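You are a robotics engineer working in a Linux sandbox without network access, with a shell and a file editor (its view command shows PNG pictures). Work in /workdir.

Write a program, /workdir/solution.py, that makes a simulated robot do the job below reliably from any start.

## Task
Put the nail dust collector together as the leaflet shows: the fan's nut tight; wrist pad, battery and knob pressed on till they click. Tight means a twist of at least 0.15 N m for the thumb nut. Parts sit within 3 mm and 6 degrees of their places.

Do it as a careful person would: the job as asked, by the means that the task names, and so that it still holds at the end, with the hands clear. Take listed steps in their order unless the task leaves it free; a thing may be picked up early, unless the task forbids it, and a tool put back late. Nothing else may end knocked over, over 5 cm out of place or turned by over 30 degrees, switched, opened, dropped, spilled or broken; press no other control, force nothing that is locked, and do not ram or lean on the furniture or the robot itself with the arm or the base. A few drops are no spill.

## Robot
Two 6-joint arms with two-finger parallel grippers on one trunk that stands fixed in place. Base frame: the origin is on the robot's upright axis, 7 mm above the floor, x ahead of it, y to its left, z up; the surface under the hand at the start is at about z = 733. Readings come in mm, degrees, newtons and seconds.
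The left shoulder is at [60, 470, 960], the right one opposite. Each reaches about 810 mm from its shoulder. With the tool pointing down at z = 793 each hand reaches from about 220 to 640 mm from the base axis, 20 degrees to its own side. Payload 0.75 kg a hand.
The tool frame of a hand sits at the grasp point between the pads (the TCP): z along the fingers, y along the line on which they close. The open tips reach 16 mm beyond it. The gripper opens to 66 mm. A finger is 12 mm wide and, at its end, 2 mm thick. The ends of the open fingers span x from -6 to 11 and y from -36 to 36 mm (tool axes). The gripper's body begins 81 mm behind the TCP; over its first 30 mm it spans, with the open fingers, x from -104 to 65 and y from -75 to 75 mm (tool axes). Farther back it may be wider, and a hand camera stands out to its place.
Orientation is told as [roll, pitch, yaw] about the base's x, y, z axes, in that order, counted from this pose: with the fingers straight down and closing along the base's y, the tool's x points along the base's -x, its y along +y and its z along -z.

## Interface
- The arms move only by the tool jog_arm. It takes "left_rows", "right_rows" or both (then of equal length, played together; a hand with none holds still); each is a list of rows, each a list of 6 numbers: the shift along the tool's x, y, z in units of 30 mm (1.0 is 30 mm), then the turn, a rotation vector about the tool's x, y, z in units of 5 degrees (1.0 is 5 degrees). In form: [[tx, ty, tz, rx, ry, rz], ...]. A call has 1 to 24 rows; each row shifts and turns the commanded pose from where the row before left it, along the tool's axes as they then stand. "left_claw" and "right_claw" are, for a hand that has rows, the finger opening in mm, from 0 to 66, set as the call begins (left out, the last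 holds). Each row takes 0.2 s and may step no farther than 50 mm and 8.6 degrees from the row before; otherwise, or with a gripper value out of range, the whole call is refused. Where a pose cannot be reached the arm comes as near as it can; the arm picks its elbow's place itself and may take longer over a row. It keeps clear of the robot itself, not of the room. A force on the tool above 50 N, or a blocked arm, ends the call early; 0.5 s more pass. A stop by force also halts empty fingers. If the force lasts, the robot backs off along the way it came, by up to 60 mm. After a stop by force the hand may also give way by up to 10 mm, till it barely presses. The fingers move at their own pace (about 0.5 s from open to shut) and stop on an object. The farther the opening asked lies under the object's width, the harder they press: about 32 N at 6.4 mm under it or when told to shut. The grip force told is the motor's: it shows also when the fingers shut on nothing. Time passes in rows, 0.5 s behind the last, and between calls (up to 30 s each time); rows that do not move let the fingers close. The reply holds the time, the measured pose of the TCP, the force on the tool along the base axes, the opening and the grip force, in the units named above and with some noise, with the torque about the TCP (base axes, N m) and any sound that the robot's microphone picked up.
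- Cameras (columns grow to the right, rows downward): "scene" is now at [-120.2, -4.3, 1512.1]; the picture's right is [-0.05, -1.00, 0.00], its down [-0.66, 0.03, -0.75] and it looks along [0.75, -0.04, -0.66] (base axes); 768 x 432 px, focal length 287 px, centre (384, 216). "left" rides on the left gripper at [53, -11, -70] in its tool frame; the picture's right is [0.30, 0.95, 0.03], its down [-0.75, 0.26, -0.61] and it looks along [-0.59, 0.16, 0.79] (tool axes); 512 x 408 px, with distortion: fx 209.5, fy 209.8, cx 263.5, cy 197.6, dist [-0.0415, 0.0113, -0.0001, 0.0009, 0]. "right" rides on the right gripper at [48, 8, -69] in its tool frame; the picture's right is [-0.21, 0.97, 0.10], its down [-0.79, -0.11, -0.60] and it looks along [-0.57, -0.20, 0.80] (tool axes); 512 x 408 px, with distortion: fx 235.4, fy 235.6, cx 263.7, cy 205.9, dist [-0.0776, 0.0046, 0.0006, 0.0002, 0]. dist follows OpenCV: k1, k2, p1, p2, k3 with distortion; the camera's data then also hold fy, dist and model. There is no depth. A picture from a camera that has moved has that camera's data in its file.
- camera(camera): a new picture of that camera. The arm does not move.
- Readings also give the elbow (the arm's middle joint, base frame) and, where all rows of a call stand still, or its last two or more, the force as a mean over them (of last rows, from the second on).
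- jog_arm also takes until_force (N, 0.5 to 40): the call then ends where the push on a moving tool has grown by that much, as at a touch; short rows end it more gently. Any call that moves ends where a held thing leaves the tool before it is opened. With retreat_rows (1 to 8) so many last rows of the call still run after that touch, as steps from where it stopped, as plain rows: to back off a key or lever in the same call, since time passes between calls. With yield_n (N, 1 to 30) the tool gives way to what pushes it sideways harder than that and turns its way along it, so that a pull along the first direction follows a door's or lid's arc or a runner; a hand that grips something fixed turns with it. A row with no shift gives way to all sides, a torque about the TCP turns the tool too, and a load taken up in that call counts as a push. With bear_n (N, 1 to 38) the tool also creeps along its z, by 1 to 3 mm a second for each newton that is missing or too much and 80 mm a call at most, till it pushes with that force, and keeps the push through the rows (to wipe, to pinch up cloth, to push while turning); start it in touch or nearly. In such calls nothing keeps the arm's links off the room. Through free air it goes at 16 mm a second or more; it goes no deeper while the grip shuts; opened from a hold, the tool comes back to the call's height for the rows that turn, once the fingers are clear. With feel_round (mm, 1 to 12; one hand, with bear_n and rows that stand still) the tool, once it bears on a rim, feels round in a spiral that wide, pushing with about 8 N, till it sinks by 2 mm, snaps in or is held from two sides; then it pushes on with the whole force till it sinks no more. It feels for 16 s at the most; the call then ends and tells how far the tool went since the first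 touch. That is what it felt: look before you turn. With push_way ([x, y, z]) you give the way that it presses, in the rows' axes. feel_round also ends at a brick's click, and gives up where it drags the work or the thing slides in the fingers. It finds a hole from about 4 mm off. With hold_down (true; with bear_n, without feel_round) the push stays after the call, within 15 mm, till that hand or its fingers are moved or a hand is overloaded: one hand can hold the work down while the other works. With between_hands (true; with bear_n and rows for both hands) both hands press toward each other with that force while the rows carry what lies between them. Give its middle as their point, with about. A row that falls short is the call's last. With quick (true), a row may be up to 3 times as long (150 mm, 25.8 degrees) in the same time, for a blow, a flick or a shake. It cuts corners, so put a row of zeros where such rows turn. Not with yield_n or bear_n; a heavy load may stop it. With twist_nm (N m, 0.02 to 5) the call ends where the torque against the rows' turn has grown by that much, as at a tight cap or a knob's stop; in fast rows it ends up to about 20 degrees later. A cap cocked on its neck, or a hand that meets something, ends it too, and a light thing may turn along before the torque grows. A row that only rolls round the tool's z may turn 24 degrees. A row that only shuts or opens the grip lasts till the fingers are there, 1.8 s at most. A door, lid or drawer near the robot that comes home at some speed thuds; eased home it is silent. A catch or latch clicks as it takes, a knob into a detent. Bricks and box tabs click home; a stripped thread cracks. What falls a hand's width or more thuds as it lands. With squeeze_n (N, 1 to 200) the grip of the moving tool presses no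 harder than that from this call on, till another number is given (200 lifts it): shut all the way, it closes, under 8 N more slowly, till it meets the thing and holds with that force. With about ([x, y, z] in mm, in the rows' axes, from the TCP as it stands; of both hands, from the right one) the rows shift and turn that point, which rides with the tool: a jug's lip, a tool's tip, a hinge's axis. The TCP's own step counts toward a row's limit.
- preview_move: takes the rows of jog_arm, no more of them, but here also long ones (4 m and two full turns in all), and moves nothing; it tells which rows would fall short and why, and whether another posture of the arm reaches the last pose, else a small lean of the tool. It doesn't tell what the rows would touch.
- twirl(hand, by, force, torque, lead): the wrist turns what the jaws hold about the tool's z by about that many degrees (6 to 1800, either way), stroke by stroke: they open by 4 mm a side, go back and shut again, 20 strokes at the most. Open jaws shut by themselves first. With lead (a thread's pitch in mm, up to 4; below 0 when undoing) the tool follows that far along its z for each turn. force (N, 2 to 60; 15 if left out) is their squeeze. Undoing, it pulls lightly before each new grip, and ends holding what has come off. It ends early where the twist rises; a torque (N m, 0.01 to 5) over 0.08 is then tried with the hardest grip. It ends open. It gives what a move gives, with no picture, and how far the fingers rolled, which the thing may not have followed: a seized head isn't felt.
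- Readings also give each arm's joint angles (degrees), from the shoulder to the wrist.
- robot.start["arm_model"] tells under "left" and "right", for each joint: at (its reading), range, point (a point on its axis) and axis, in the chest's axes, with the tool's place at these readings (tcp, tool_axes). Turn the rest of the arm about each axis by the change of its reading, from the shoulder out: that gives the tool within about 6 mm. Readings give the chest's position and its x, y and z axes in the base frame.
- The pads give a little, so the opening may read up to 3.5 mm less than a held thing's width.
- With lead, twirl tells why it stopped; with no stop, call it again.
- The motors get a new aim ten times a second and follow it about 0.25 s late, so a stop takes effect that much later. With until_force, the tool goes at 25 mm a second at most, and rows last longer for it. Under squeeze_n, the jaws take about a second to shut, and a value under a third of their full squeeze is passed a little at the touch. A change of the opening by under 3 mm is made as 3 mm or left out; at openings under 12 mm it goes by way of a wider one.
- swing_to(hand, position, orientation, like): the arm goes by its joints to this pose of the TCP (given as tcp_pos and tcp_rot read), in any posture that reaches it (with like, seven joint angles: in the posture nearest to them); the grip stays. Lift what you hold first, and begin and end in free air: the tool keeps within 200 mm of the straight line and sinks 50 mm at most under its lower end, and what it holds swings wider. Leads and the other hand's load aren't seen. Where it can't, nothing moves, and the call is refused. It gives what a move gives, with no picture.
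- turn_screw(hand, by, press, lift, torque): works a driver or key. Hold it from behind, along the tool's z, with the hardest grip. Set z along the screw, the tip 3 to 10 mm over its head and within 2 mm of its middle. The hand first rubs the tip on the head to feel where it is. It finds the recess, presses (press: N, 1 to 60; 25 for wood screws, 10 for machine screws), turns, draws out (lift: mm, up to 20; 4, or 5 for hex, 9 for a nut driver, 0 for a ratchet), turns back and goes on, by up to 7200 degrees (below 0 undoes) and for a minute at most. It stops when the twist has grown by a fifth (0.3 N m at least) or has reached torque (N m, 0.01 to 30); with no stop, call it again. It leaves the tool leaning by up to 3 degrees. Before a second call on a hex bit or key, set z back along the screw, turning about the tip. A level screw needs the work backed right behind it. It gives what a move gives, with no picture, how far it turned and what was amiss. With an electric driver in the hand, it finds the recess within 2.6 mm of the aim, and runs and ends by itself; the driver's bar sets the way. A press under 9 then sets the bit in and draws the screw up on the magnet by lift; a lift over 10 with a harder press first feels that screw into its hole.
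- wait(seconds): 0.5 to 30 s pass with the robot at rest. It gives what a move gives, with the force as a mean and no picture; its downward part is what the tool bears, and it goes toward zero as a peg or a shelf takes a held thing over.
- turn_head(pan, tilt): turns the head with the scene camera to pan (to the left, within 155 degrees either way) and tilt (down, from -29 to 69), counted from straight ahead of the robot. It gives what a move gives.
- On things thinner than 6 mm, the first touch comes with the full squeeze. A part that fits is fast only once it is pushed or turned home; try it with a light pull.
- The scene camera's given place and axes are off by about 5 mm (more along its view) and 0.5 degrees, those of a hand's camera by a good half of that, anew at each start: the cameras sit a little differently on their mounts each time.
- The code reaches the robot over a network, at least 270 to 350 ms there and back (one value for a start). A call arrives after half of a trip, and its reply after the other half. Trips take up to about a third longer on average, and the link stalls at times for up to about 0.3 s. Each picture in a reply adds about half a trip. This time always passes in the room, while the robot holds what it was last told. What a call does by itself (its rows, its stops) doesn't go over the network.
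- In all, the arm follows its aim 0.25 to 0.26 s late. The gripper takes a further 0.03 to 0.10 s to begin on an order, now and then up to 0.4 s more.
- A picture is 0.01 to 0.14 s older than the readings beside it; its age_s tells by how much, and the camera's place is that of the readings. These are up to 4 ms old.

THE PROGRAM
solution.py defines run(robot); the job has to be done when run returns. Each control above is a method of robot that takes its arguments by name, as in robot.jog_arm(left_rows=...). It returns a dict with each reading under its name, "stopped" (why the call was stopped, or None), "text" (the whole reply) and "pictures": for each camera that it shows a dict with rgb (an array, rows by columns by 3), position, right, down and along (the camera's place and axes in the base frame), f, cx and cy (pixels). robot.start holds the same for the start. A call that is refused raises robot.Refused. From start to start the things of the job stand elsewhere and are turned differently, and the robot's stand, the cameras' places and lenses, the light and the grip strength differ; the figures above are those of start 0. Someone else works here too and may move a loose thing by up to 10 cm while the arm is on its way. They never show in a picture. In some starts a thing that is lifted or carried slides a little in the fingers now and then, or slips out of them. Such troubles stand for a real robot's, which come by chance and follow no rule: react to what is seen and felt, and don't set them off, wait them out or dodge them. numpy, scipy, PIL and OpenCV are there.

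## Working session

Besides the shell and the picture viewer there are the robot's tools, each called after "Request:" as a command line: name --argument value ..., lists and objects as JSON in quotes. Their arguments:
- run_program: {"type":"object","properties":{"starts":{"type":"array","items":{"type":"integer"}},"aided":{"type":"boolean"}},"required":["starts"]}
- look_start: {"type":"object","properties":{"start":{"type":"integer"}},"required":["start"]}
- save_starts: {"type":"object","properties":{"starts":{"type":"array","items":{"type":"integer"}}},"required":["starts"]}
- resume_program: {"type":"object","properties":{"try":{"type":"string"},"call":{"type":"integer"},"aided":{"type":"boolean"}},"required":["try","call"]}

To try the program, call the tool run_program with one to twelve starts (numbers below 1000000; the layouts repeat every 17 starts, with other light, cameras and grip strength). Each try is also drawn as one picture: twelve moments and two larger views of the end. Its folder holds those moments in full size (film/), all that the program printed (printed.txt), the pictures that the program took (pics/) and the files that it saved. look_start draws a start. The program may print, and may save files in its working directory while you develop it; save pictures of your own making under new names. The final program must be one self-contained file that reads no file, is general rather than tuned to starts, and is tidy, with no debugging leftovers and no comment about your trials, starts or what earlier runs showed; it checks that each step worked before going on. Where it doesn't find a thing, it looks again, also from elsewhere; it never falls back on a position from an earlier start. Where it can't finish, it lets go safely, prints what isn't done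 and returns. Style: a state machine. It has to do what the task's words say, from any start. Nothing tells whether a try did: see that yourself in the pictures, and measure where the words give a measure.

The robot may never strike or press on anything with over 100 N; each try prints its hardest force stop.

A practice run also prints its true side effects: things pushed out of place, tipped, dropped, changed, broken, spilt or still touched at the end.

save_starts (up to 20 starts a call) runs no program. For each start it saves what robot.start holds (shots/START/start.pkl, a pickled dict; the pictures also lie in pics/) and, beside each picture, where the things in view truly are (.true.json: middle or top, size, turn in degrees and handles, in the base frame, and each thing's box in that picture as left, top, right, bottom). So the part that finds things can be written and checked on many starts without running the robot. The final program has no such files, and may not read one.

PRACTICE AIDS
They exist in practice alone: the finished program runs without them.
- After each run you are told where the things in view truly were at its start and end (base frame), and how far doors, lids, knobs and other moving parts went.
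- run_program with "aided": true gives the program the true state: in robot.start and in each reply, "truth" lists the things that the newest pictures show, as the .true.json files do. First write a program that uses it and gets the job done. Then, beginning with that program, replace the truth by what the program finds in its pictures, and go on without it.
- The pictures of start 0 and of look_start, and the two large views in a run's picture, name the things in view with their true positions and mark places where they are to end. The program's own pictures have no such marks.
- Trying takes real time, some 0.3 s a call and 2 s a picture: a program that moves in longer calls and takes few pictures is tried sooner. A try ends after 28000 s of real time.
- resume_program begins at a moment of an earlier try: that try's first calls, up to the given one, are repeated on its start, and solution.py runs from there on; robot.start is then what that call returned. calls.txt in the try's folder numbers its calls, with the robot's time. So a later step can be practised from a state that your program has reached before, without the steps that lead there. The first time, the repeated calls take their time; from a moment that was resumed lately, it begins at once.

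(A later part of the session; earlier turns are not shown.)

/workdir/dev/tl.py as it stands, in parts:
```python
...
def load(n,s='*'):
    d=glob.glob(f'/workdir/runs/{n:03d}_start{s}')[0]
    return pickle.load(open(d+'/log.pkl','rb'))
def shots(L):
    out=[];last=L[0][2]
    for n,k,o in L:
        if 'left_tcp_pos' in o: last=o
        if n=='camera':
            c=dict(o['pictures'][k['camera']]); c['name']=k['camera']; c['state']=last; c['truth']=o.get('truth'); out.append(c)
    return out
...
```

View /workdir/pics/a.png

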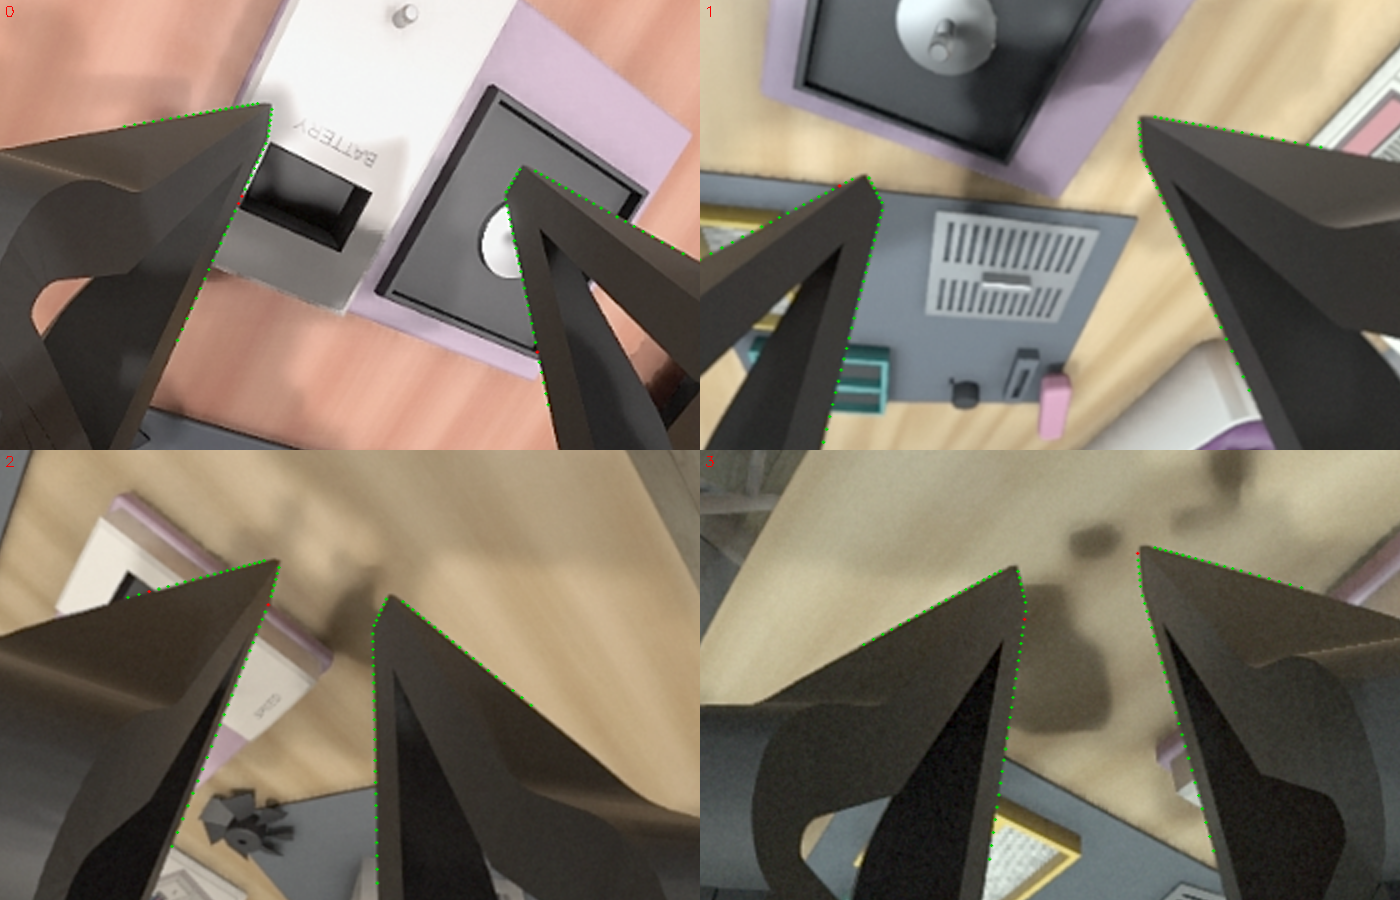

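```bash
cd /workdir; ls dev runs; wc -l dev/*.py; cat dev/ex_lib.py
```

```text
dev:
an4.py
an5.py
an6.py
an7.py
an8.py
ba1.py
ba2.py
ba3.pkl
ba3.py
ba4.pkl
cams3.pkl
click1.py
ex1.py
ex2.py
ex3.py
ex4.py
ex5.py
ex_lib.py
fing.py
kin.pkl
tl.py
vis0.py

runs:
002_start0
003_start7
004_start10
004_start13
004_start3
005_start0
006_start0
007_start0
   14 dev/an4.py
   18 dev/an5.py
   19 dev/an6.py
   19 dev/an7.py
    5 dev/an8.py
   21 dev/ba1.py
  101 dev/ba2.py
   33 dev/ba3.py
   26 dev/click1.py
   20 dev/ex1.py
   17 dev/ex2.py
   20 dev/ex3.py
   28 dev/ex4.py
   35 dev/ex5.py
  107 dev/ex_lib.py
   48 dev/fing.py
   46 dev/tl.py
  181 dev/vis0.py
  758 total
import numpy as np, pickle, time, cv2
from scipy.spatial.transform import Rotation as Rot
R0=np.diag([-1.,1,-1])
def rpy2R(r): return Rot.from_euler('xyz',r,degrees=True).as_matrix()@R0
def R2rpy(R): return Rot.from_matrix(R@R0).as_euler('xyz',degrees=True)
def rv(v): return Rot.from_rotvec(np.radians(v)).as_matrix()
def Rz(a): return rv([0,0,a])
def unit(v): v=np.array(v,float); return v/np.linalg.norm(v)
class Ex:
    def __init__(s,robot):
        s.r=robot; s.last=robot.start; s.log=[('start',{},robot.start)]
        s.truth={}
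        s.up(robot.start)
    def up(s,o):
        t=o.get('truth')
        if t:
            if isinstance(t,dict): t=t.get('things',t)
            for x in t: s.truth[x['name']]=x
    def call(s,name,**k):
        try: o=getattr(s.r,name)(**k)
        except s.r.Refused as e:
            print('REFUSED',name,e); return None
        s.log.append((name,k,o)); s.up(o)
        if 'left_tcp_pos' in o: s.last=o
        return o
    def pose(s,h): return np.array(s.last[h+'_tcp_pos']),rpy2R(s.last[h+'_tcp_rot'])
    def rel(s,h,d,dR=np.eye(3),step=30,ang=7,claw=None,still=0,**k):
        p,R=s.pose(h)
        w=Rot.from_matrix(R.T@dR@R).as_rotvec(degrees=True); d=np.array(d,float)
        n=int(max(1,np.ceil(np.linalg.norm(d)/step),np.ceil(np.linalg.norm(w)/ang)))
        rows=[]
        for i in range(n):
            Ri=R@rv(w*i/n)
            rows.append([float(x) for x in list(Ri.T@d/n/30)+list(w/n/5)])
        rows+=[[0]*6]*still
        for i in range(0,len(rows),24):
            a={h+'_rows':rows[i:i+24]}
            if claw is not None: a[h+'_claw']=claw
            o=s.call('jog_arm',**a,**k)
        return o
    def go(s,h,P,R=None,**k):
        p,Rc=s.pose(h)
        if R is None: R=Rc
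        o=s.rel(h,np.array(P)-p,R@Rc.T,**k)
        p,Rc=s.pose(h)
        print('go',h,np.round(P),'err',np.round(p-P,1),np.round(Rot.from_matrix(Rc@R.T).as_rotvec(degrees=True),1),o and o['stopped'],'F',s.last[h+'_wrist_force'],'t',s.last['time'])
        return o
    def swing(s,h,P,R):
        o=s.call('swing_to',hand=h,position=[float(x) for x in P],orientation=[float(x) for x in R2rpy(R)])
        p,Rc=s.pose(h)
        print('swing',h,np.round(P),'err',np.round(p-P,1),np.round(Rot.from_matrix(Rc@R.T).as_rotvec(degrees=True),1),o and o['stopped'],s.last[h+'_joint angles'])
        return o
    def save(s): pickle.dump(s.log,open('log.pkl','wb'))
def Ry(a): return rv([0,a,0])
def Rx(a): return rv([a,0,0])
RT=np.array([[0,0,1.],[0,1,0],[-1,0,0]])
SG={'left':-1,'right':1}
def SH(h): return np.array([60,-470.*SG[h],960.1])
def fk(h,q):
    s=SG[h]
    R=Rz(s*q[0])@Ry(q[1]); p=SH(h)+R@[59.55,0,300]
    R=R@Ry(q[3]-90); p=p+R@[300,0,0]
    R=R@Rx(s*q[4])@Ry(q[5])@Rx(s*q[6]); p=p+R@[199.8,0,0]
    return p,R@RT
def ik(h,p,R,lim=598):
    s=SG[h]; w=np.array(p)-R[:,2]*199.8-SH(h)
    a=np.degrees(np.arctan2(w[1],w[0])); r=np.hypot(w[0],w[1]); d=np.linalg.norm(w)
    L1=np.hypot(59.55,300); L2=300
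    if d>lim or d<150: return None
    el=np.degrees(np.arctan2(w[2],r))
    A=np.degrees(np.arccos((L1*L1+d*d-L2*L2)/(2*L1*d))); B=np.degrees(np.arccos((L2*L2+d*d-L1*L1)/(2*L2*d)))
    q2=np.degrees(np.arctan2(300,59.55))-el-A; q4=90-q2-(el-B)
    M=(Rz(a)@Ry(q2+q4-90)).T@R@RT.T
    e=Rot.from_matrix(M).as_euler('XYX',degrees=True)
    q=np.array([s*a,q2,0,q4,s*e[0],e[1],s*e[2]])
    if q2>68 or q[5]>124 or q[5]<12 or abs(q[6])>172 or abs(q[4])>172: return None
    return q
def jgo(e,h,P,R,claw=None,quiet=False):
    """joint-space move, commanded pose tracked"""
    if not hasattr(e,'cmd'): e.cmd={k:e.pose(k) for k in SG}
    p0,Rc=e.cmd[h]; q0=ik(h,p0,Rc,605); q1=ik(h,P,R)
    if q0 is None: q0=np.array(e.last[h+'_joint angles'])
    if q1 is None: print('no ik',P); return None
    n=1
    while True:
        path=[(p0,Rc)]+[fk(h,q0+(q1-q0)*i/n) for i in range(1,n+1)]
        rows=[list(a[1].T@(b[0]-a[0])/30)+list(Rot.from_matrix(a[1].T@b[1]).as_rotvec(degrees=True)/5) for a,b in zip(path,path[1:])]
        A=np.array(rows)
        if np.linalg.norm(A[:,:3],axis=1).max()<1.2 and np.linalg.norm(A[:,3:],axis=1).max()<1.65: break
        n+=1
    rows=A.tolist()+[[0]*6]
    for i in range(0,len(rows),24):
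        a={h+'_rows':rows[i:i+24]}
        if claw is not None: a[h+'_claw']=claw
        o=e.call('jog_arm',**a)
    e.cmd[h]=(np.array(P,float),R); o['cmd']=(h,np.array(P,float),R)
    p,Rm=e.pose(h)
    if not quiet: print('go',h,np.round(P),'err',np.round(p-P,1),'dq',np.round(np.array(o[h+'_joint angles'])-q1,1),o['stopped'],'F',o[h+'_wrist_force'])
    return o
def view(e,h,C,roll,tilt,dist,side=0):
    """tool aimed at C from dist, leaning outward by tilt, rolled by roll"""
    C=np.array(C,float); d=C-SH(h); a=np.degrees(np.arctan2(d[1],d[0]))
    for t in range(tilt,70,3):
        R=Rz(a)@Rx(side)@Ry(-t)@R0@Rz(roll); P=C-R[:,2]*dist-R[:,0]*15
        if ik(h,P,R,590) is not None: break
    if jgo(e,h,P,R,quiet=True) is not None: e.call('camera',camera=h)
def home(e,h): jgo(e,h,[300,-450*SG[h],1050],R0,quiet=True)
```

```bash
cd /workdir; cat dev/tl.py; cat dev/vis0.py
```

```text
import pickle,numpy as np,cv2,glob
def load(n,s='*'):
    d=glob.glob(f'/workdir/runs/{n:03d}_start{s}')[0]
    return pickle.load(open(d+'/log.pkl','rb'))
def shots(L):
    out=[];last=L[0][2]
    for n,k,o in L:
        if 'left_tcp_pos' in o: last=o
        if n=='camera':
            c=dict(o['pictures'][k['camera']]); c['name']=k['camera']; c['state']=last; c['truth']=o.get('truth'); out.append(c)
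    return out
def sheet(ims,cols,path,labels=None,size=None):
    if size is None: size=ims[0].shape[1::-1]
    w,h=size; rows=(len(ims)+cols-1)//cols
    W=np.zeros((rows*h,cols*w,3),np.uint8)
    for i,im in enumerate(ims):
        t=cv2.resize(im,(w,h),interpolation=cv2.INTER_AREA if im.shape[1]>w else cv2.INTER_CUBIC)
        if t.ndim==2: t=cv2.cvtColor(t,cv2.COLOR_GRAY2RGB)
        t=np.ascontiguousarray(t)
        cv2.putText(t,str(labels[i] if labels is not None else i),(4,16),cv2.FONT_HERSHEY_SIMPLEX,0.5,(255,0,0),1)
        W[i//cols*h:i//cols*h+h,i%cols*w:i%cols*w+w]=t
    cv2.imwrite('/workdir/pics/'+path,W[:,:,::-1])
def gam(im,g=0.7): return (255*(im/255.)**g).astype(np.uint8)
def zoom(im,x0,y0,w,h,z=4,grid=20):
    t=cv2.resize(np.ascontiguousarray(im[y0:y0+h,x0:x0+w]),None,fx=z,fy=z,interpolation=cv2.INTER_CUBIC)
    if grid:
        for x in range(-(-x0//grid)*grid,x0+w,grid):
            X=int((x-x0+.5)*z); cv2.line(t,(X,0),(X,8),(255,0,0),1); cv2.putText(t,str(x),(X-10,20),0,0.35,(255,0,0),1)
            for y in range(-(-y0//grid)*grid,y0+h,grid): cv2.circle(t,(X,int((y-y0+.5)*z)),1,(255,0,0),-1)
        for y in range(-(-y0//grid)*grid,y0+h,grid):
            Y=int((y-y0+.5)*z); cv2.putText(t,str(y),(0,Y+4),0,0.35,(255,0,0),1)
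    return t
def plots(items,cols,path,size=(420,300)):
    """items: (title, [(x,y,colour),...])"""
    ims=[]
    for title,series in items:
        w,h=size; im=np.full((h,w,3),255,np.uint8)
        X=np.concatenate([s[0] for s in series]); Y=np.concatenate([s[1] for s in series]); x0,x1,y0,y1=X.min(),X.max()+1e-9,Y.min(),Y.max()+1e-9
        f=lambda x,y:(int(40+(x-x0)/(x1-x0)*(w-50)),int(h-22-(y-y0)/(y1-y0)*(h-45)))
        for t in np.linspace(0,1,5):
            x,y=x0+t*(x1-x0),y0+t*(y1-y0); cv2.line(im,f(x,y0),f(x,y1),(225,)*3); cv2.line(im,f(x0,y),f(x1,y),(225,)*3)
            cv2.putText(im,f'{x:.3g}',(f(x,y0)[0]-18,h-6),0,.36,(0,0,0)); cv2.putText(im,f'{y:.2f}',(0,f(x0,y)[1]+4),0,.36,(0,0,0))
        for x,y,c in series:
            for a,b in zip(x,y): cv2.circle(im,f(a,b),2,c,-1)
        ims.append(im)
    sheet(ims,cols,path,[i[0] for i in items])
from tl import *; from ex_lib import *
np.set_printoptions(precision=2,suppress=True,linewidth=170)
def pose(R=np.eye(3),p=(0,0,0)):
    T=np.eye(4); T[:3,:3]=R; T[:3,3]=p; return T
def inv(T): return pose(T[:3,:3].T,-T[:3,:3].T@T[:3,3])
def app(T,X): return np.asarray(X)@T[:3,:3].T+T[:3,3]
def rod(v): return cv2.Rodrigues(np.radians(np.asarray(v,float)))[0]
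def lg(R): return Rot.from_matrix(R).as_rotvec(degrees=True)
def step(x): return pose(rod(x[3:6]),x[:3])
class View:
    def __init__(s,c):
        s.c=c; s.rgb=c['rgb']; s.f=np.array([c['f'],c.get('fy',c['f'])]); s.c0=np.array([c['cx'],c['cy']])
        s.k=np.array(c.get('dist',np.zeros(5)),float)
        U,_,V=np.linalg.svd(np.c_[c['right'],c['down'],c['along']]); s.T=pose(U@V,c['position'])
        s.img=cv2.GaussianBlur(s.rgb.astype(np.float32),(0,0),0.6)
        s.free=np.ones(s.rgb.shape[:2],bool)
    def proj(s,Y):
        z=np.maximum(Y[...,2],1e-3); x,y=Y[...,0]/z,Y[...,1]/z; k=s.k; r=np.minimum(x*x+y*y,3.5); d=1+r*(k[0]+r*(k[1]+r*k[4]))
        return np.stack([x*d+2*k[2]*x*y+k[3]*(r+2*x*x),y*d+k[2]*(r+2*y*y)+2*k[3]*x*y],-1)*s.f+s.c0
class Shape:
    def __init__(s,sp=4): s.rows=[]; s.boxes=[]; s.cyls=[]; s.sp=sp; s.tags=[]; s.tag=''
    def add(s,P,T,pol=0,rad=0,n1=(0,0,0),n2=(0,0,0)):
        for p,t in zip(P,np.broadcast_to(T,np.shape(P))): s.rows.append(np.r_[p,t,pol,rad,n1,n2]); s.tags.append(s.tag)
    def line(s,a,b,n,trim=1.5,**k):
        a,b=np.array(a,float),np.array(b,float); t=unit(b-a); s.add(np.linspace(a+t*trim,b-t*trim,n),t,**k)
    def rect(s,cx,cy,a,b,z,n,trim=2,**k):
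        c=[(cx-a,cy-b,z),(cx+a,cy-b,z),(cx+a,cy+b,z),(cx-a,cy+b,z)]
        for i in range(4): s.line(c[i],c[(i+1)%4],n[i%2],trim,**k)
    def circle(s,cx,cy,r,z,n,**k):
        a=np.arange(n)*2*np.pi/n; s.add(np.c_[cx+r*np.cos(a),cy+r*np.sin(a),z+0*a],np.c_[-np.sin(a),np.cos(a),0*a],**k)
    def flank(s,cx,cy,r,z0,z1,n):
        s.line((cx,cy,z0),(cx,cy,z1),n,1,rad=r); s.line((cx,cy,z1),(cx,cy,z0),n,1,rad=r)
    def rbox(s,lo,hi,r,n,bottom=True):
        lo,hi=np.array(lo,float)+r,np.array(hi,float)-r; E=np.eye(3)
        for i in range(3):
            j,k=(i+1)%3,(i+2)%3
            for sj in (-1,1):
                for sk in (-1,1):
                    if not bottom and ((j==2 and sj<0) or (k==2 and sk<0)): continue
                    a=lo.copy(); a[j]=hi[j] if sj>0 else lo[j]; a[k]=hi[k] if sk>0 else lo[k]; b=a.copy(); b[i]=hi[i]
                    s.line(a,b,n[i],1,rad=r,n1=sj*E[j],n2=sk*E[k]); s.line(b,a,n[i],1,rad=r,n1=sj*E[j],n2=sk*E[k])
    def done(s):
        A=np.array(s.rows); s.P,s.Tn,s.pol,s.rad,s.n1,s.n2=A[:,:3],A[:,3:6],A[:,6],A[:,7],A[:,8:11],A[:,11:14]; s.tags=np.array(s.tags); return s
    def points(s,eye):
        v=eye-s.P; v-=s.Tn*(v*s.Tn).sum(1)[:,None]; d=np.linalg.norm(v,axis=1); v/=d[:,None]+1e-9
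        c=np.minimum(s.rad/(d+1e-9),1); n=v*c[:,None]+np.cross(s.Tn,v)*np.sqrt(1-c*c)[:,None]
        return s.P+n*s.rad[:,None],((n*s.n1).sum(1)>=0)&((n*s.n2).sum(1)>=0)&(c<0.8)
    def hides(s,X,eye,m=0.4):
        D=eye-X; D=np.where(np.abs(D)<1e-6,1e-6,D); h=np.zeros(len(X),bool)
        for lo,hi in s.boxes:
            a,b=(np.array(lo)+m-X)/D,(np.array(hi)-m-X)/D
            h|=np.maximum(np.minimum(a,b).max(1),0)<np.minimum(np.maximum(a,b).min(1),1)
        for cx,cy,r,z0,z1 in s.cyls:
            a,b=(z0+m-X[:,2])/D[:,2],(z1-m-X[:,2])/D[:,2]; t0,t1=np.maximum(np.minimum(a,b),0),np.minimum(np.maximum(a,b),1)
            o=X[:,:2]-[cx,cy]; t=np.clip(-(o*D[:,:2]).sum(1)/(D[:,:2]**2).sum(1),t0,t1)
            h|=(t0<t1)&(np.linalg.norm(o+D[:,:2]*t[:,None],axis=1)<r-m)
        return h
def match(v,sh,Tco,rng,others=()):
    eye=inv(Tco)[:3,3]; X,ok=sh.points(eye); ok&=~sh.hides(X,eye); Y=app(Tco,X)
    for so,To in others:
        Ti=inv(To); ok&=~so.hides(app(Ti,Y),Ti[:3,3])
    u=v.proj(Y); t=v.proj(app(Tco,X+0.5*sh.Tn))-u; H,W=v.free.shape
    ok&=(Y[:,2]>20)&(u[:,0]>3)&(u[:,0]<W-4)&(u[:,1]>3)&(u[:,1]<H-4)
    I=np.flatnonzero(ok); I=I[v.free[u[I,1].astype(int),u[I,0].astype(int)]]
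    if len(I)==0: return I,np.zeros((0,2)),np.zeros((0,2)),np.zeros(0),np.zeros((0,2))
    u=u[I]; t=t[I]/np.linalg.norm(t[I],axis=1)[:,None]; n=np.c_[-t[:,1],t[:,0]]
    d=np.arange(-rng-1,rng+1.01,0.5)
    G=(u[:,None]+n[:,None]*d[None,:,None])
    prof=sum(cv2.remap(v.img,(G+t[:,None]*a).astype(np.float32),None,cv2.INTER_CUBIC,borderMode=cv2.BORDER_REPLICATE) for a in (-1.2,0,1.2))/3
    g=prof[:,2:]-prof[:,:-2]; m=np.sqrt((g*g).mean(2)); m[g.sum(2)*sh.pol[I,None]<0]=0; d=d[1:-1]
    peak=(m[:,1:-1]>=m[:,:-2])&(m[:,1:-1]>m[:,2:]); sc=np.where(peak,np.sqrt(m[:,1:-1])*np.exp(-0.5*(d[1:-1]/(0.8*rng))**2),0)
    j=sc.argmax(1)+1; r=np.arange(len(I)); a,b,c=m[r,j-1],m[r,j],m[r,j+1]
    off=d[j]+0.25*np.clip((a-c)/np.minimum(a-2*b+c,-1e-6),-1,1); w=np.clip((b-2)/8,0,1)*(sc.max(1)>0)
    return I,u+n*off[:,None],n,w,u
def resid(v,sh,Tco,M):
    I,q,n,w,_=M; X,_=sh.points(inv(Tco)[:3,3]); return ((v.proj(app(Tco,X[I]))-q)*n).sum(1)
def fit(v,objs,Twc,ranges=(10,8,6,4,3,2,2),prior=None):
    """objs: list of (shape,Two); refine the camera pose"""
    for rng in ranges:
        Tcw=inv(Twc); O=[(sh,Tcw@T) for sh,T in objs]
        Ms=[match(v,sh,T,rng,O[:i]+O[i+1:]) for i,(sh,T) in enumerate(O)]; w0=np.concatenate([M[3] for M in Ms])
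        if len(w0)<20: return Twc,0,0,np.zeros((6,6))
        def f(T): Ti=inv(T); return np.concatenate([resid(v,sh,Ti@To,M) for (sh,To),M in zip(objs,Ms)])
        for it in range(3):
            r=f(Twc); J=np.stack([(f(Twc@step(e*0.01))-r)/0.01 for e in np.eye(6)],1)
            w=w0/(1+(r/(0.22*rng))**2)**(1 if it==0 else 2); H=J.T@(J*w[:,None])
            Twc=Twc@step(-np.linalg.solve(H+np.diag([.02]*3+[.2]*3)*rng,J.T@(w*r)))
    r=f(Twc); return Twc,len(r),((np.abs(r)<0.8)&(w0>0.1)).mean(),H
def draw(v,objs,Twc,z=2,rng=2):
    im=cv2.resize(gam(v.rgb),None,fx=z,fy=z,interpolation=cv2.INTER_CUBIC); Tcw=inv(Twc); O=[(sh,Tcw@T) for sh,T in objs]
    for i,(sh,T) in enumerate(O):
        I,q,n,w,u=match(v,sh,T,rng,O[:i]+O[i+1:])
        for a,b,ww in zip(u,q,w): cv2.circle(im,tuple((((a+.5)*z-.5)*16).astype(int)),16,(0,220,0) if ww>.1 and np.linalg.norm(a-b)<.8 else (255,0,0),-1,cv2.LINE_AA,4)
    return im
class G(dict):
    __getattr__=dict.__getitem__
def m_base(g):
    s=Shape()
    s.tag='rimtop'; s.rect(g.cx,g.cy,g.a,g.a,g.zr,(22,22),pol=1)
    s.tag='rimfoot'; s.rect(g.cx,g.cy,g.a2,g.a2,g.zp,(22,22),pol=1)
    s=Shape()
    s.tag='rim'; s.rbox((g.cx-g.a,g.cy-g.a,g.zp),(g.cx+g.a,g.cy+g.a,g.zr),0.1,(22,22,2))
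    for r in s.rows: r[6]=1
    s.tag='well'; s.rect(g.wx,g.wy,g.wa,g.wb,g.zc,(12,8),pol=1)
    s.tag='disc'; s.circle(g.cx,g.cy,g.rd,g.zd,30,pol=-1)
    s.tag='tip'; s.circle(g.cx,g.cy,g.rs,g.zs,10)
    s.tag='shaft'; s.flank(g.cx,g.cy,g.rs2,g.zd+3,g.zs-2,6)
    s.tag='pin'; s.circle(g.kx,g.ky,g.rk,g.zk,8); s.flank(g.kx,g.ky,g.rk2,g.zc,g.zk,3)
    s.tag='console'; s.rbox((g.x0,-g.y1,g.zp-g.rc),(g.x1,g.y1,g.zc),g.rc,(14,28,3),False)
    s.tag='plate'; s.rbox((-g.L,-g.W,g.z0),(g.L,g.W,g.zp),g.rp,(36,28,2))
    s.boxes=[((g.x0+.5,-g.y1+.5,0),(g.x1-.5,g.y1-.5,g.zc-.5)),((-103,-78,1),(103,78,g.zp-.5)),((g.cx-g.a,g.cy-g.a,5),(g.cx+g.a,g.cy+g.a,g.zp))]
    s.cyls=[(g.cx,g.cy,g.rs,20,g.zs)]
    return s.done()
def m_duct(g):
    s=Shape()
    s.tag='outer'; s.rect(0,0,g.a,g.b,g.h,(26,30))
    s.tag='foot'; s.rect(0,0,g.a,g.b,g.z0,(14,16))
    s.tag='post'
    for x in (-1,1):
        for y in (-1,1): s.line((x*g.a,y*g.b,0),(x*g.a,y*g.b,g.h),12)
    s.tag='mouth'; s.rect(0,g.cy,g.m,g.m,g.zm,(22,22),pol=1)
    s.tag='slot'; s.rect(0,g.sy,g.sa,g.sb,g.h,(16,3),1.5,pol=1)
    s.tag='grid'
    for i in range(-3,4):
        for j in range(-3,3):
            for e in (-1,1):
                s.add([(i*g.gp+e*g.gw,g.cy+(j+.5)*g.gp,g.zg)],(0,e,0),pol=-1); s.add([((j+.5)*g.gp,g.cy+i*g.gp+e*g.gw,g.zg)],(-e,0,0),pol=-1)
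    m=g.m+.5
    s.boxes=[((-g.a,-g.b,0),(-m,g.b,g.h)),((m,-g.b,0),(g.a,g.b,g.h)),((-g.a,g.cy+m,0),(g.a,g.b,g.h)),((-g.a,-g.b,0),(g.a,g.cy-m,g.h))]
    return s.done()
def m_filter(g):
    s=Shape()
    s.tag='outer'; s.rect(0,0,g.a,g.a,g.h,(22,22))
    s.tag='foot'; s.rect(0,0,g.a,g.a,g.z0,(12,12))
    s.tag='inner'
    for e in (-1,1): s.rect(0,e*(g.i+g.bar)/2,g.i,(g.i-g.bar)/2,g.h,(20,9),pol=1)
    s.boxes=[((-g.a,-g.a,0),(g.a,g.a,g.h))]
    return s.done()
def m_grille(g):
    s=Shape()
    s.tag='outer'; s.rect(0,0,g.a,g.a,g.h,(22,22))
    s.tag='slots'
    for i in range(12):
        for e in (-1,1): s.rect((i-5.5)*g.p,e*g.sy,g.sa,g.sb,g.h,(1,3),g.sa,pol=1)
    s.tag='handle'; s.rect(0,0,g.ha,g.hb,g.hz,(8,2),1.5)
    s.boxes=[((-g.a,-g.a,0),(g.a,g.a,g.h)),((-g.ha,-g.hb,0),(g.ha,g.hb,g.hz))]
    return s.done()
def m_cyl(g):
    s=Shape()
    s.tag='top'; s.circle(0,0,g.r,g.h,32); s.tag='foot'; s.circle(0,0,g.r,g.z0,24); s.tag='flank'; s.flank(0,0,g.r,1,g.h,4)
    if 'b' in g: s.tag='bore'; s.circle(0,0,g.b,g.h,12,pol=1)
    s.cyls=[(0,0,g.r,0,g.h)]
    return s.done()
def m_rbox(g):
    s=Shape(); s.rbox((-g.a,-g.b,g.z0),(g.a,g.b,g.h),g.r,(20,5,4) if g.a>40 else (10,5,16)); k=0.3*g.r
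    s.boxes=[((-g.a+k,-g.b+k,g.z0+k),(g.a-k,g.b-k,g.h-k))]
    return s.done()
GEO={'base':(m_base,G(cx=-39.3,cy=11.5,a=51.8,a2=51.8,zr=24.2,wx=66.1,wy=35.1,wa=20.6,wb=12.9,zc=39.2,x0=30,x1=100.2,y1=71.6,zp=19.7,zd=22,kx=65.7,ky=-35.7,zk=48.5,rd=19,rs=3,rs2=3,zs=53.5,rk=2.5,rk2=2.5,rc=2,L=104,W=79,z0=0,rp=2)),
'duct':(m_duct,G(a=60.7,b=72.2,h=77.2,z0=0,cy=11.5,m=53.5,zm=77,sy=-58,sa=32,sb=4.5,gp=14.5,gw=1.2,zg=42)),
'teal':(m_filter,G(a=52,h=15.4,z0=0,i=48,bar=4)),'yellow':(m_filter,G(a=52,h=15.4,z0=0,i=48,bar=4)),
'grille':(m_grille,G(a=52,h=2.5,p=7.8,sy=27,sa=2,sb=17,ha=17,hb=3.5,hz=15.4)),
'nut':(m_cyl,G(r=13.3,h=12.5,z0=0,b=3.5)),'knob':(m_cyl,G(r=13.3,h=17.4,z0=0)),'rotor':(m_cyl,G(r=16,h=19.2,z0=0,b=3.7)),
'pad':(m_rbox,G(a=57.8,b=13.5,z0=11,h=32,r=5)),'battery':(m_rbox,G(a=19.2,b=11.6,z0=0,h=67.3,r=3))}
HEIGHT=dict(base=53.5,duct=77.2,teal=15.4,yellow=15.4,grille=15.4,nut=12.5,knob=17.4,rotor=19.2,pad=32,battery=67.3)
def key(name):
    if 'board' in name: return None
    for k in GEO:
        if k in name.split(): return k
def truth_poses(things,sc):
    """poses in units of the nominal model (world / scale)"""
    out={}
    for t in things:
        k=key(t['name'])
        if k and 'yaw' in t:
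            R=Rz(t['yaw'])@(Rx(-90) if t['tilt']>60 else np.eye(3))
            out[k]=pose(R,np.array(t['centre'])/sc-R[:,2]*HEIGHT[k]/2)
    return out
def finger_free(S):
    m=np.percentile(np.stack([cv2.blur(s['rgb'].max(2),(3,3)) for s in S]),70,axis=0)<80
    m=cv2.morphologyEx(m.astype(np.uint8),cv2.MORPH_OPEN,np.ones((5,5))); m[:120]=0
    return cv2.dilate(m,np.ones((9,9)))==0
```

View /workdir/start0/pics/000_scene.png

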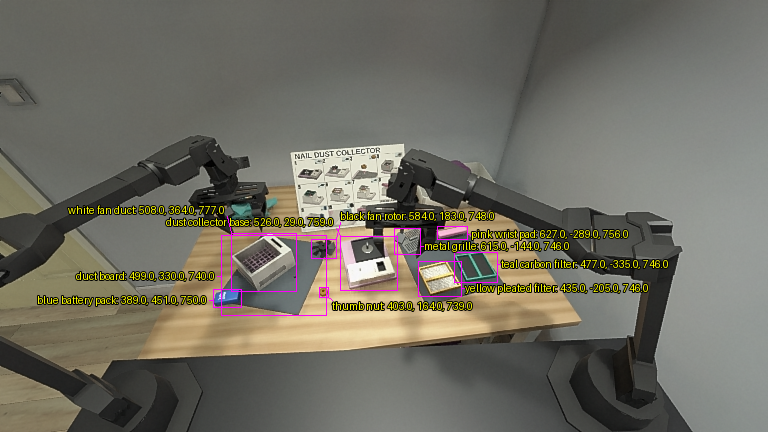

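```bash
cd /workdir/dev; ls ../pics; cat ba2.py; cat an8.py; cat an7.py; python -c "
from tl import *
L=load(3); S=shots(L); print(len(S)); print([(i,s['name']) for i,s in enumerate(S)])
L=load(2); S=shots(L); print(len(S)); print([(i,s['name']) for i,s in enumerate(S)])
"
```

```text
a.png
b.png
ov0.png
ov12.png
ov18.png
ov6.png
from vis0 import *
import scipy.sparse as sp
def chain(h,q):
    s=SG[h]; A=[];P=[]
    p=SH(h); R=np.eye(3); A.append(s*R[:,2]); P.append(p); R=Rz(s*q[0]); A.append(R[:,1]); P.append(p)
    R=R@Ry(q[1]); p=p+R@[59.55,0,300]; A.append(R[:,1]); P.append(p)
    R=R@Ry(q[3]-90); p=p+R@[300,0,0]; A.append(s*R[:,0]); P.append(p)
    R=R@Rx(s*q[4]); A.append(R[:,1]); P.append(p); R=R@Ry(q[5]); A.append(s*R[:,0]); P.append(p); R=R@Rx(s*q[6])
    return np.array(A),np.array(P),pose(R@RT,p+R@[199.8,0,0])
def grav(h,q):
    A,P,T=chain(h,q)
    ms=[(1,0.7,(P[1]+P[2])/2),(2,0.6,(P[2]+P[3])/2),(5,0.7,app(T,[5,0,-120]))]
    return np.array([sum(m*9.81e-3*A[j]@np.cross(c-P[j],[0,0,-1]) for l,m,c in ms if l>=j) for j in range(6)])
def jac(h,q,Tc):
    A,P,T=chain(h,q); R=Tc[:3,:3]
    return np.vstack([(np.radians(np.cross(A,Tc[:3,3]-P))@R).T,(A@R).T])
def design(s,v):
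    h=s['name']; q=s['state'][h+'_joint angles']; J=jac(h,q,v.T)
    return np.hstack([J,J[:,1:5]*grav(h,q)[1:5],np.eye(6)])
SIG=np.array([1,1,1,2,2,2,.3,.3,1,1,3,3,4,.4,.4,.4])
def kinfit(data):
    x=np.zeros(len(SIG)); w=np.ones(len(data))
    for it in range(10):
        H=np.diag(1/SIG**2); b=np.zeros(len(SIG))
        for (D,e,W),ww in zip(data,w): H+=ww*D.T@W@D; b+=ww*D.T@W@e
        x=np.linalg.solve(H,b); w=np.array([1/(1+(D@x-e)@W@(D@x-e)/8) for D,e,W in data])
    return x,w
def err(v,T,sc):
    T=T.copy(); T[:3,3]*=sc; E=inv(v.T)@T; return np.r_[E[:3,3],lg(E[:3,:3])]
def soft(H,a=1,b=.4): return np.linalg.inv(np.linalg.inv(H+1e-6*np.eye(6))*4+np.diag([a*a]*3+[b*b]*3))
def bundle(sets,free,iters,rngs,verbose=True):
    """sets: list of dict(views={i:View},cams={i:T},TP={k:T},TP0={k:T})"""
    idx={};n=0
    for k,names in free.items():
        for a in names: idx[k,a]=n; n+=1
    for si,S in enumerate(sets):
        for k in S['TP']: idx['o',si,k]=n; n+=6
        for i in S['cams']: idx['c',si,i]=n; n+=6
    G0={k:dict(GEO[k][1]) for k in free}
    for rng in rngs:
        SHP={k:f(g) for k,(f,g) in GEO.items()}
        DS={(k,a):GEO[k][0](G({**GEO[k][1],a:GEO[k][1][a]+.01})) for k in free for a in free[k]}
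        H=np.zeros((n,n)); b=np.zeros(n); st={}
        for si,S in enumerate(sets):
            for i,Tc in S['cams'].items():
                v=S['views'][i]; Ti=inv(Tc); O={k:(SHP[k],Ti@T) for k,T in S['TP'].items()}
                for k,(sh,T) in O.items():
                    if T[2,3]<20 or np.linalg.norm(T[:3,3])>450: continue
                    M=match(v,sh,T,rng,[o for kk,o in O.items() if kk!=k])
                    if len(M[0])<10: continue
                    r=resid(v,sh,T,M); cols=[];I=[]
                    for j,e in enumerate(np.eye(6)):
                        cols.append(resid(v,sh,T@step(e*.01),M)); I.append(idx['o',si,k]+j)
                        cols.append(resid(v,sh,inv(step(e*.01))@T,M)); I.append(idx['c',si,i]+j)
                    for a in free.get(k,()): cols.append(resid(v,DS[k,a],T,M)); I.append(idx[k,a])
                    J=(np.stack(cols,1)-r[:,None])/.01; near=min(1,(170/np.linalg.norm(T[:3,3]))**4); w=M[3]/(1+(r/(0.3*rng))**2)**2*near
                    H[np.ix_(I,I)]+=J.T@(J*w[:,None]); b[I]+=J.T@(w*r)
                    if near>.3:
                        for t in set(sh.tags[M[0]]): m=sh.tags[M[0]]==t; st.setdefault((k,str(t)),[]).extend((np.abs(r[m])<.6)&(M[3][m]>.1))
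                j=idx['c',si,i]; H[j:j+6,j:j+6]+=np.eye(6)*.01
            for k,T in S['TP'].items():
                j=idx['o',si,k]; E=inv(S['TP0'][k])@T; e=np.r_[E[:3,3],lg(E[:3,:3])]
                W=np.array([1,1,1,100,100,1.])*2 if k not in S.get('tilted',()) else np.ones(6)*.01
                H[j:j+6,j:j+6]+=np.diag(W); b[j:j+6]+=W*e
        for k in free:
            for a in free[k]: j=idx[k,a]; H[j,j]+=.3; b[j]+=.3*(GEO[k][1][a]-G0[k][a])
        x=-np.linalg.solve(H,b)
        for k in free:
            for a in free[k]: GEO[k][1][a]+=x[idx[k,a]]
        for si,S in enumerate(sets):
            for k in S['TP']: j=idx['o',si,k]; S['TP'][k]=S['TP'][k]@step(x[j:j+6])
            S['H']={}
            for i in S['cams']: j=idx['c',si,i]; S['cams'][i]=S['cams'][i]@step(x[j:j+6]); S['H'][i]=H[j:j+6,j:j+6]
    if verbose:
        print({k[0]+'.'+k[1]:round(float(np.mean(v)),2) for k,v in sorted(st.items())})
        for k in free: print(k,', '.join(f'{a}={v:.1f}' for a,v in GEO[k][1].items()))
if __name__=='__main__':
    S=shots(load(3)); sc=200.7/208; out=pickle.load(open('cams3.pkl','rb'))
    things={t['name']:t for s in S for t in s['truth'] if 'yaw' in t}; TP=truth_poses(things.values(),sc)
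    free={h:finger_free([s for s in S if s['name']==h]) for h in SG}
    V={i:View(S[i]) for i in out}
    for i in V: V[i].free=free[S[i]['name']]
    SHP={k:f(g) for k,(f,g) in GEO.items()}
    objs=[(SHP[k],TP[k]) for k in ('base','duct','teal','yellow','nut','knob','pad','rotor','battery')]
    cams={}
    for h in SG:
        I=[i for i in out if S[i]['name']==h and out[i][2]>.6 and out[i][1]>300]
        x,w=kinfit([(design(S[i],V[i]),err(V[i],out[i][0],sc),soft(out[i][3])) for i in I]); print(h,x,w)
        for i in out:
            if S[i]['name']==h:
                T=V[i].T@step(design(S[i],V[i])@x); T[:3,3]/=sc; r=fit(V[i],objs,T,(6,4,3,2)); cams[i]=r[0]; print(i,round(r[2],2),end='|')
    # tilt of the grille
    v=V[47]; r=max((fit(v,[(SHP['grille'],TP['grille']@step([0,0,0,a,b,0]))],cams[47],(4,3,2))+(a,b) for a in(-4,0,4) for b in (-4,0,4)),key=lambda r:r[2])
    TP['grille']=cams[47]@inv(r[0])@TP['grille']@step([0,0,0,r[4],r[5],0])
    D=dict(views=V,cams=cams,TP=dict(TP),TP0=dict(TP),tilted=('grille','battery'))
    fix=dict(base='L zs a2',duct='h',teal='h',yellow='h',grille='hz',nut='h',knob='h',rotor='h',pad='h',battery='z0')
    bundle([D],{k:[a for a in GEO[k][1] if a not in fix[k].split()] for k in GEO},0,(4,4,3,3,3,2,2,2,2,2))
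    D.pop('views'); pickle.dump((D,{k:dict(g) for k,(f,g) in GEO.items()}),open('ba3.pkl','wb'))
    SHP={k:f(g) for k,(f,g) in GEO.items()}; objs=[(SHP[k],D['TP'][k]) for k in SHP]
    I=[3,13,26,45,36,53]
    sheet([draw(V[i],objs,D['cams'][i],3)[:620,300:1250] for i in I],3,'a.png',I,(650,424))
from an7 import *
def wrot(d):
    R=d['T'][:3,:3]; A=np.eye(3); return np.vstack([(np.radians(np.cross(A,d['T'][:3,3]-[450,0,760]))@R).T,(A@R).T])
blocks['world']=(world,[8]*3); blocks['wrot']=(wrot,[.5]*3)
blocks['scale']=(lambda d:world(d)@(d['T'][:3,3]-[450,0,760])[:,None]/100,[.5])
from ba2 import *
data=pickle.load(open('kin.pkl','rb'))
def world(d):
    R=d['T'][:3,:3]; return np.vstack([R.T,np.zeros((3,3))])
blocks=dict(off=(lambda d:d['J'],[1,1.5,1.5,2.5,3,3]),cam=(lambda d:np.eye(6),[3,3,4,.3,.3,.3]),
 grav=(lambda d:(d['J']*d['g'])[:,1:],[.3,.5,1,1,3]),back=(lambda d:d['J']*d['d'],[.3]*6),
 gsign=(lambda d:(d['J']*np.tanh(d['g']/.03))[:,3:],[.5]*3),
 sin=(lambda d:np.hstack([d['J']*np.sin(np.radians(d['q'])),d['J']*np.cos(np.radians(d['q']))]),[.5]*12),
 sin2=(lambda d:np.hstack([d['J']*np.sin(2*np.radians(d['q'])),d['J']*np.cos(2*np.radians(d['q']))]),[.3]*12),
 gain=(lambda d:d['J']*d['q'],[.005]*6),world=(world,[2]*3))
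def run(names,show=False):
    ev=0;R=[]
    for k,D in data.items():
        sig=np.concatenate([blocks[n][1] for n in names]); A=[np.hstack([blocks[n][0](d) for n in names]) for d in D]; W=[soft(d['H']*4,.25,.08) for d in D]
        H=np.diag(1/sig**2)+sum(a.T@w@a for a,w in zip(A,W)); x=np.linalg.solve(H,sum(a.T@w@d['e'] for a,w,d in zip(A,W,D)))
        r=[d['e']-a@x for a,d in zip(A,D)]; ev+=sum(e@w@e for e,w in zip(r,W))+(x**2/sig**2).sum()+np.linalg.slogdet(H*sig**2)[1]
        R+=[np.r_[e[:3]+np.cross(np.radians(e[3:]),[0,-60,150]),e[3:]] for e in r]
        if show: print(k,len(D),x)
    print(names,round(ev),np.std(R,0),len(R))
63
[(0, 'scene'), (1, 'left'), (2, 'left'), (3, 'left'), (4, 'left'), (5, 'left'), (6, 'left'), (7, 'left'), (8, 'left'), (9, 'left'), (10, 'left'), (11, 'left'), (12, 'left'), (13, 'left'), (14, 'left'), (15, 'left'), (16, 'left'), (17, 'left'), (18, 'left'), (19, 'left'), (20, 'left'), (21, 'left'), (22, 'left'), (23, 'left'), (24, 'left'), (25, 'left'), (26, 'left'), (27, 'left'), (28, 'left'), (29, 'right'), (30, 'right'), (31, 'right'), (32, 'right'), (33, 'right'), (34, 'right'), (35, 'right'), (36, 'right'), (37, 'right'), (38, 'right'), (39, 'right'), (40, 'right'), (41, 'right'), (42, 'right'), (43, 'right'), (44, 'right'), (45, 'right'), (46, 'right'), (47, 'right'), (48, 'right'), (49, 'right'), (50, 'right'), (51, 'right'), (52, 'right'), (53, 'right'), (54, 'right'), (55, 'right'), (56, 'right'), (57, 'right'), (58, 'right'), (59, 'right'), (60, 'right'), (61, 'right'), (62, 'right')]
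13
[(0, 'scene'), (1, 'left'), (2, 'left'), (3, 'left'), (4, 'left'), (5, 'left'), (6, 'left'), (7, 'right'), (8, 'right'), (9, 'right'), (10, 'right'), (11, 'right'), (12, 'right')]
```

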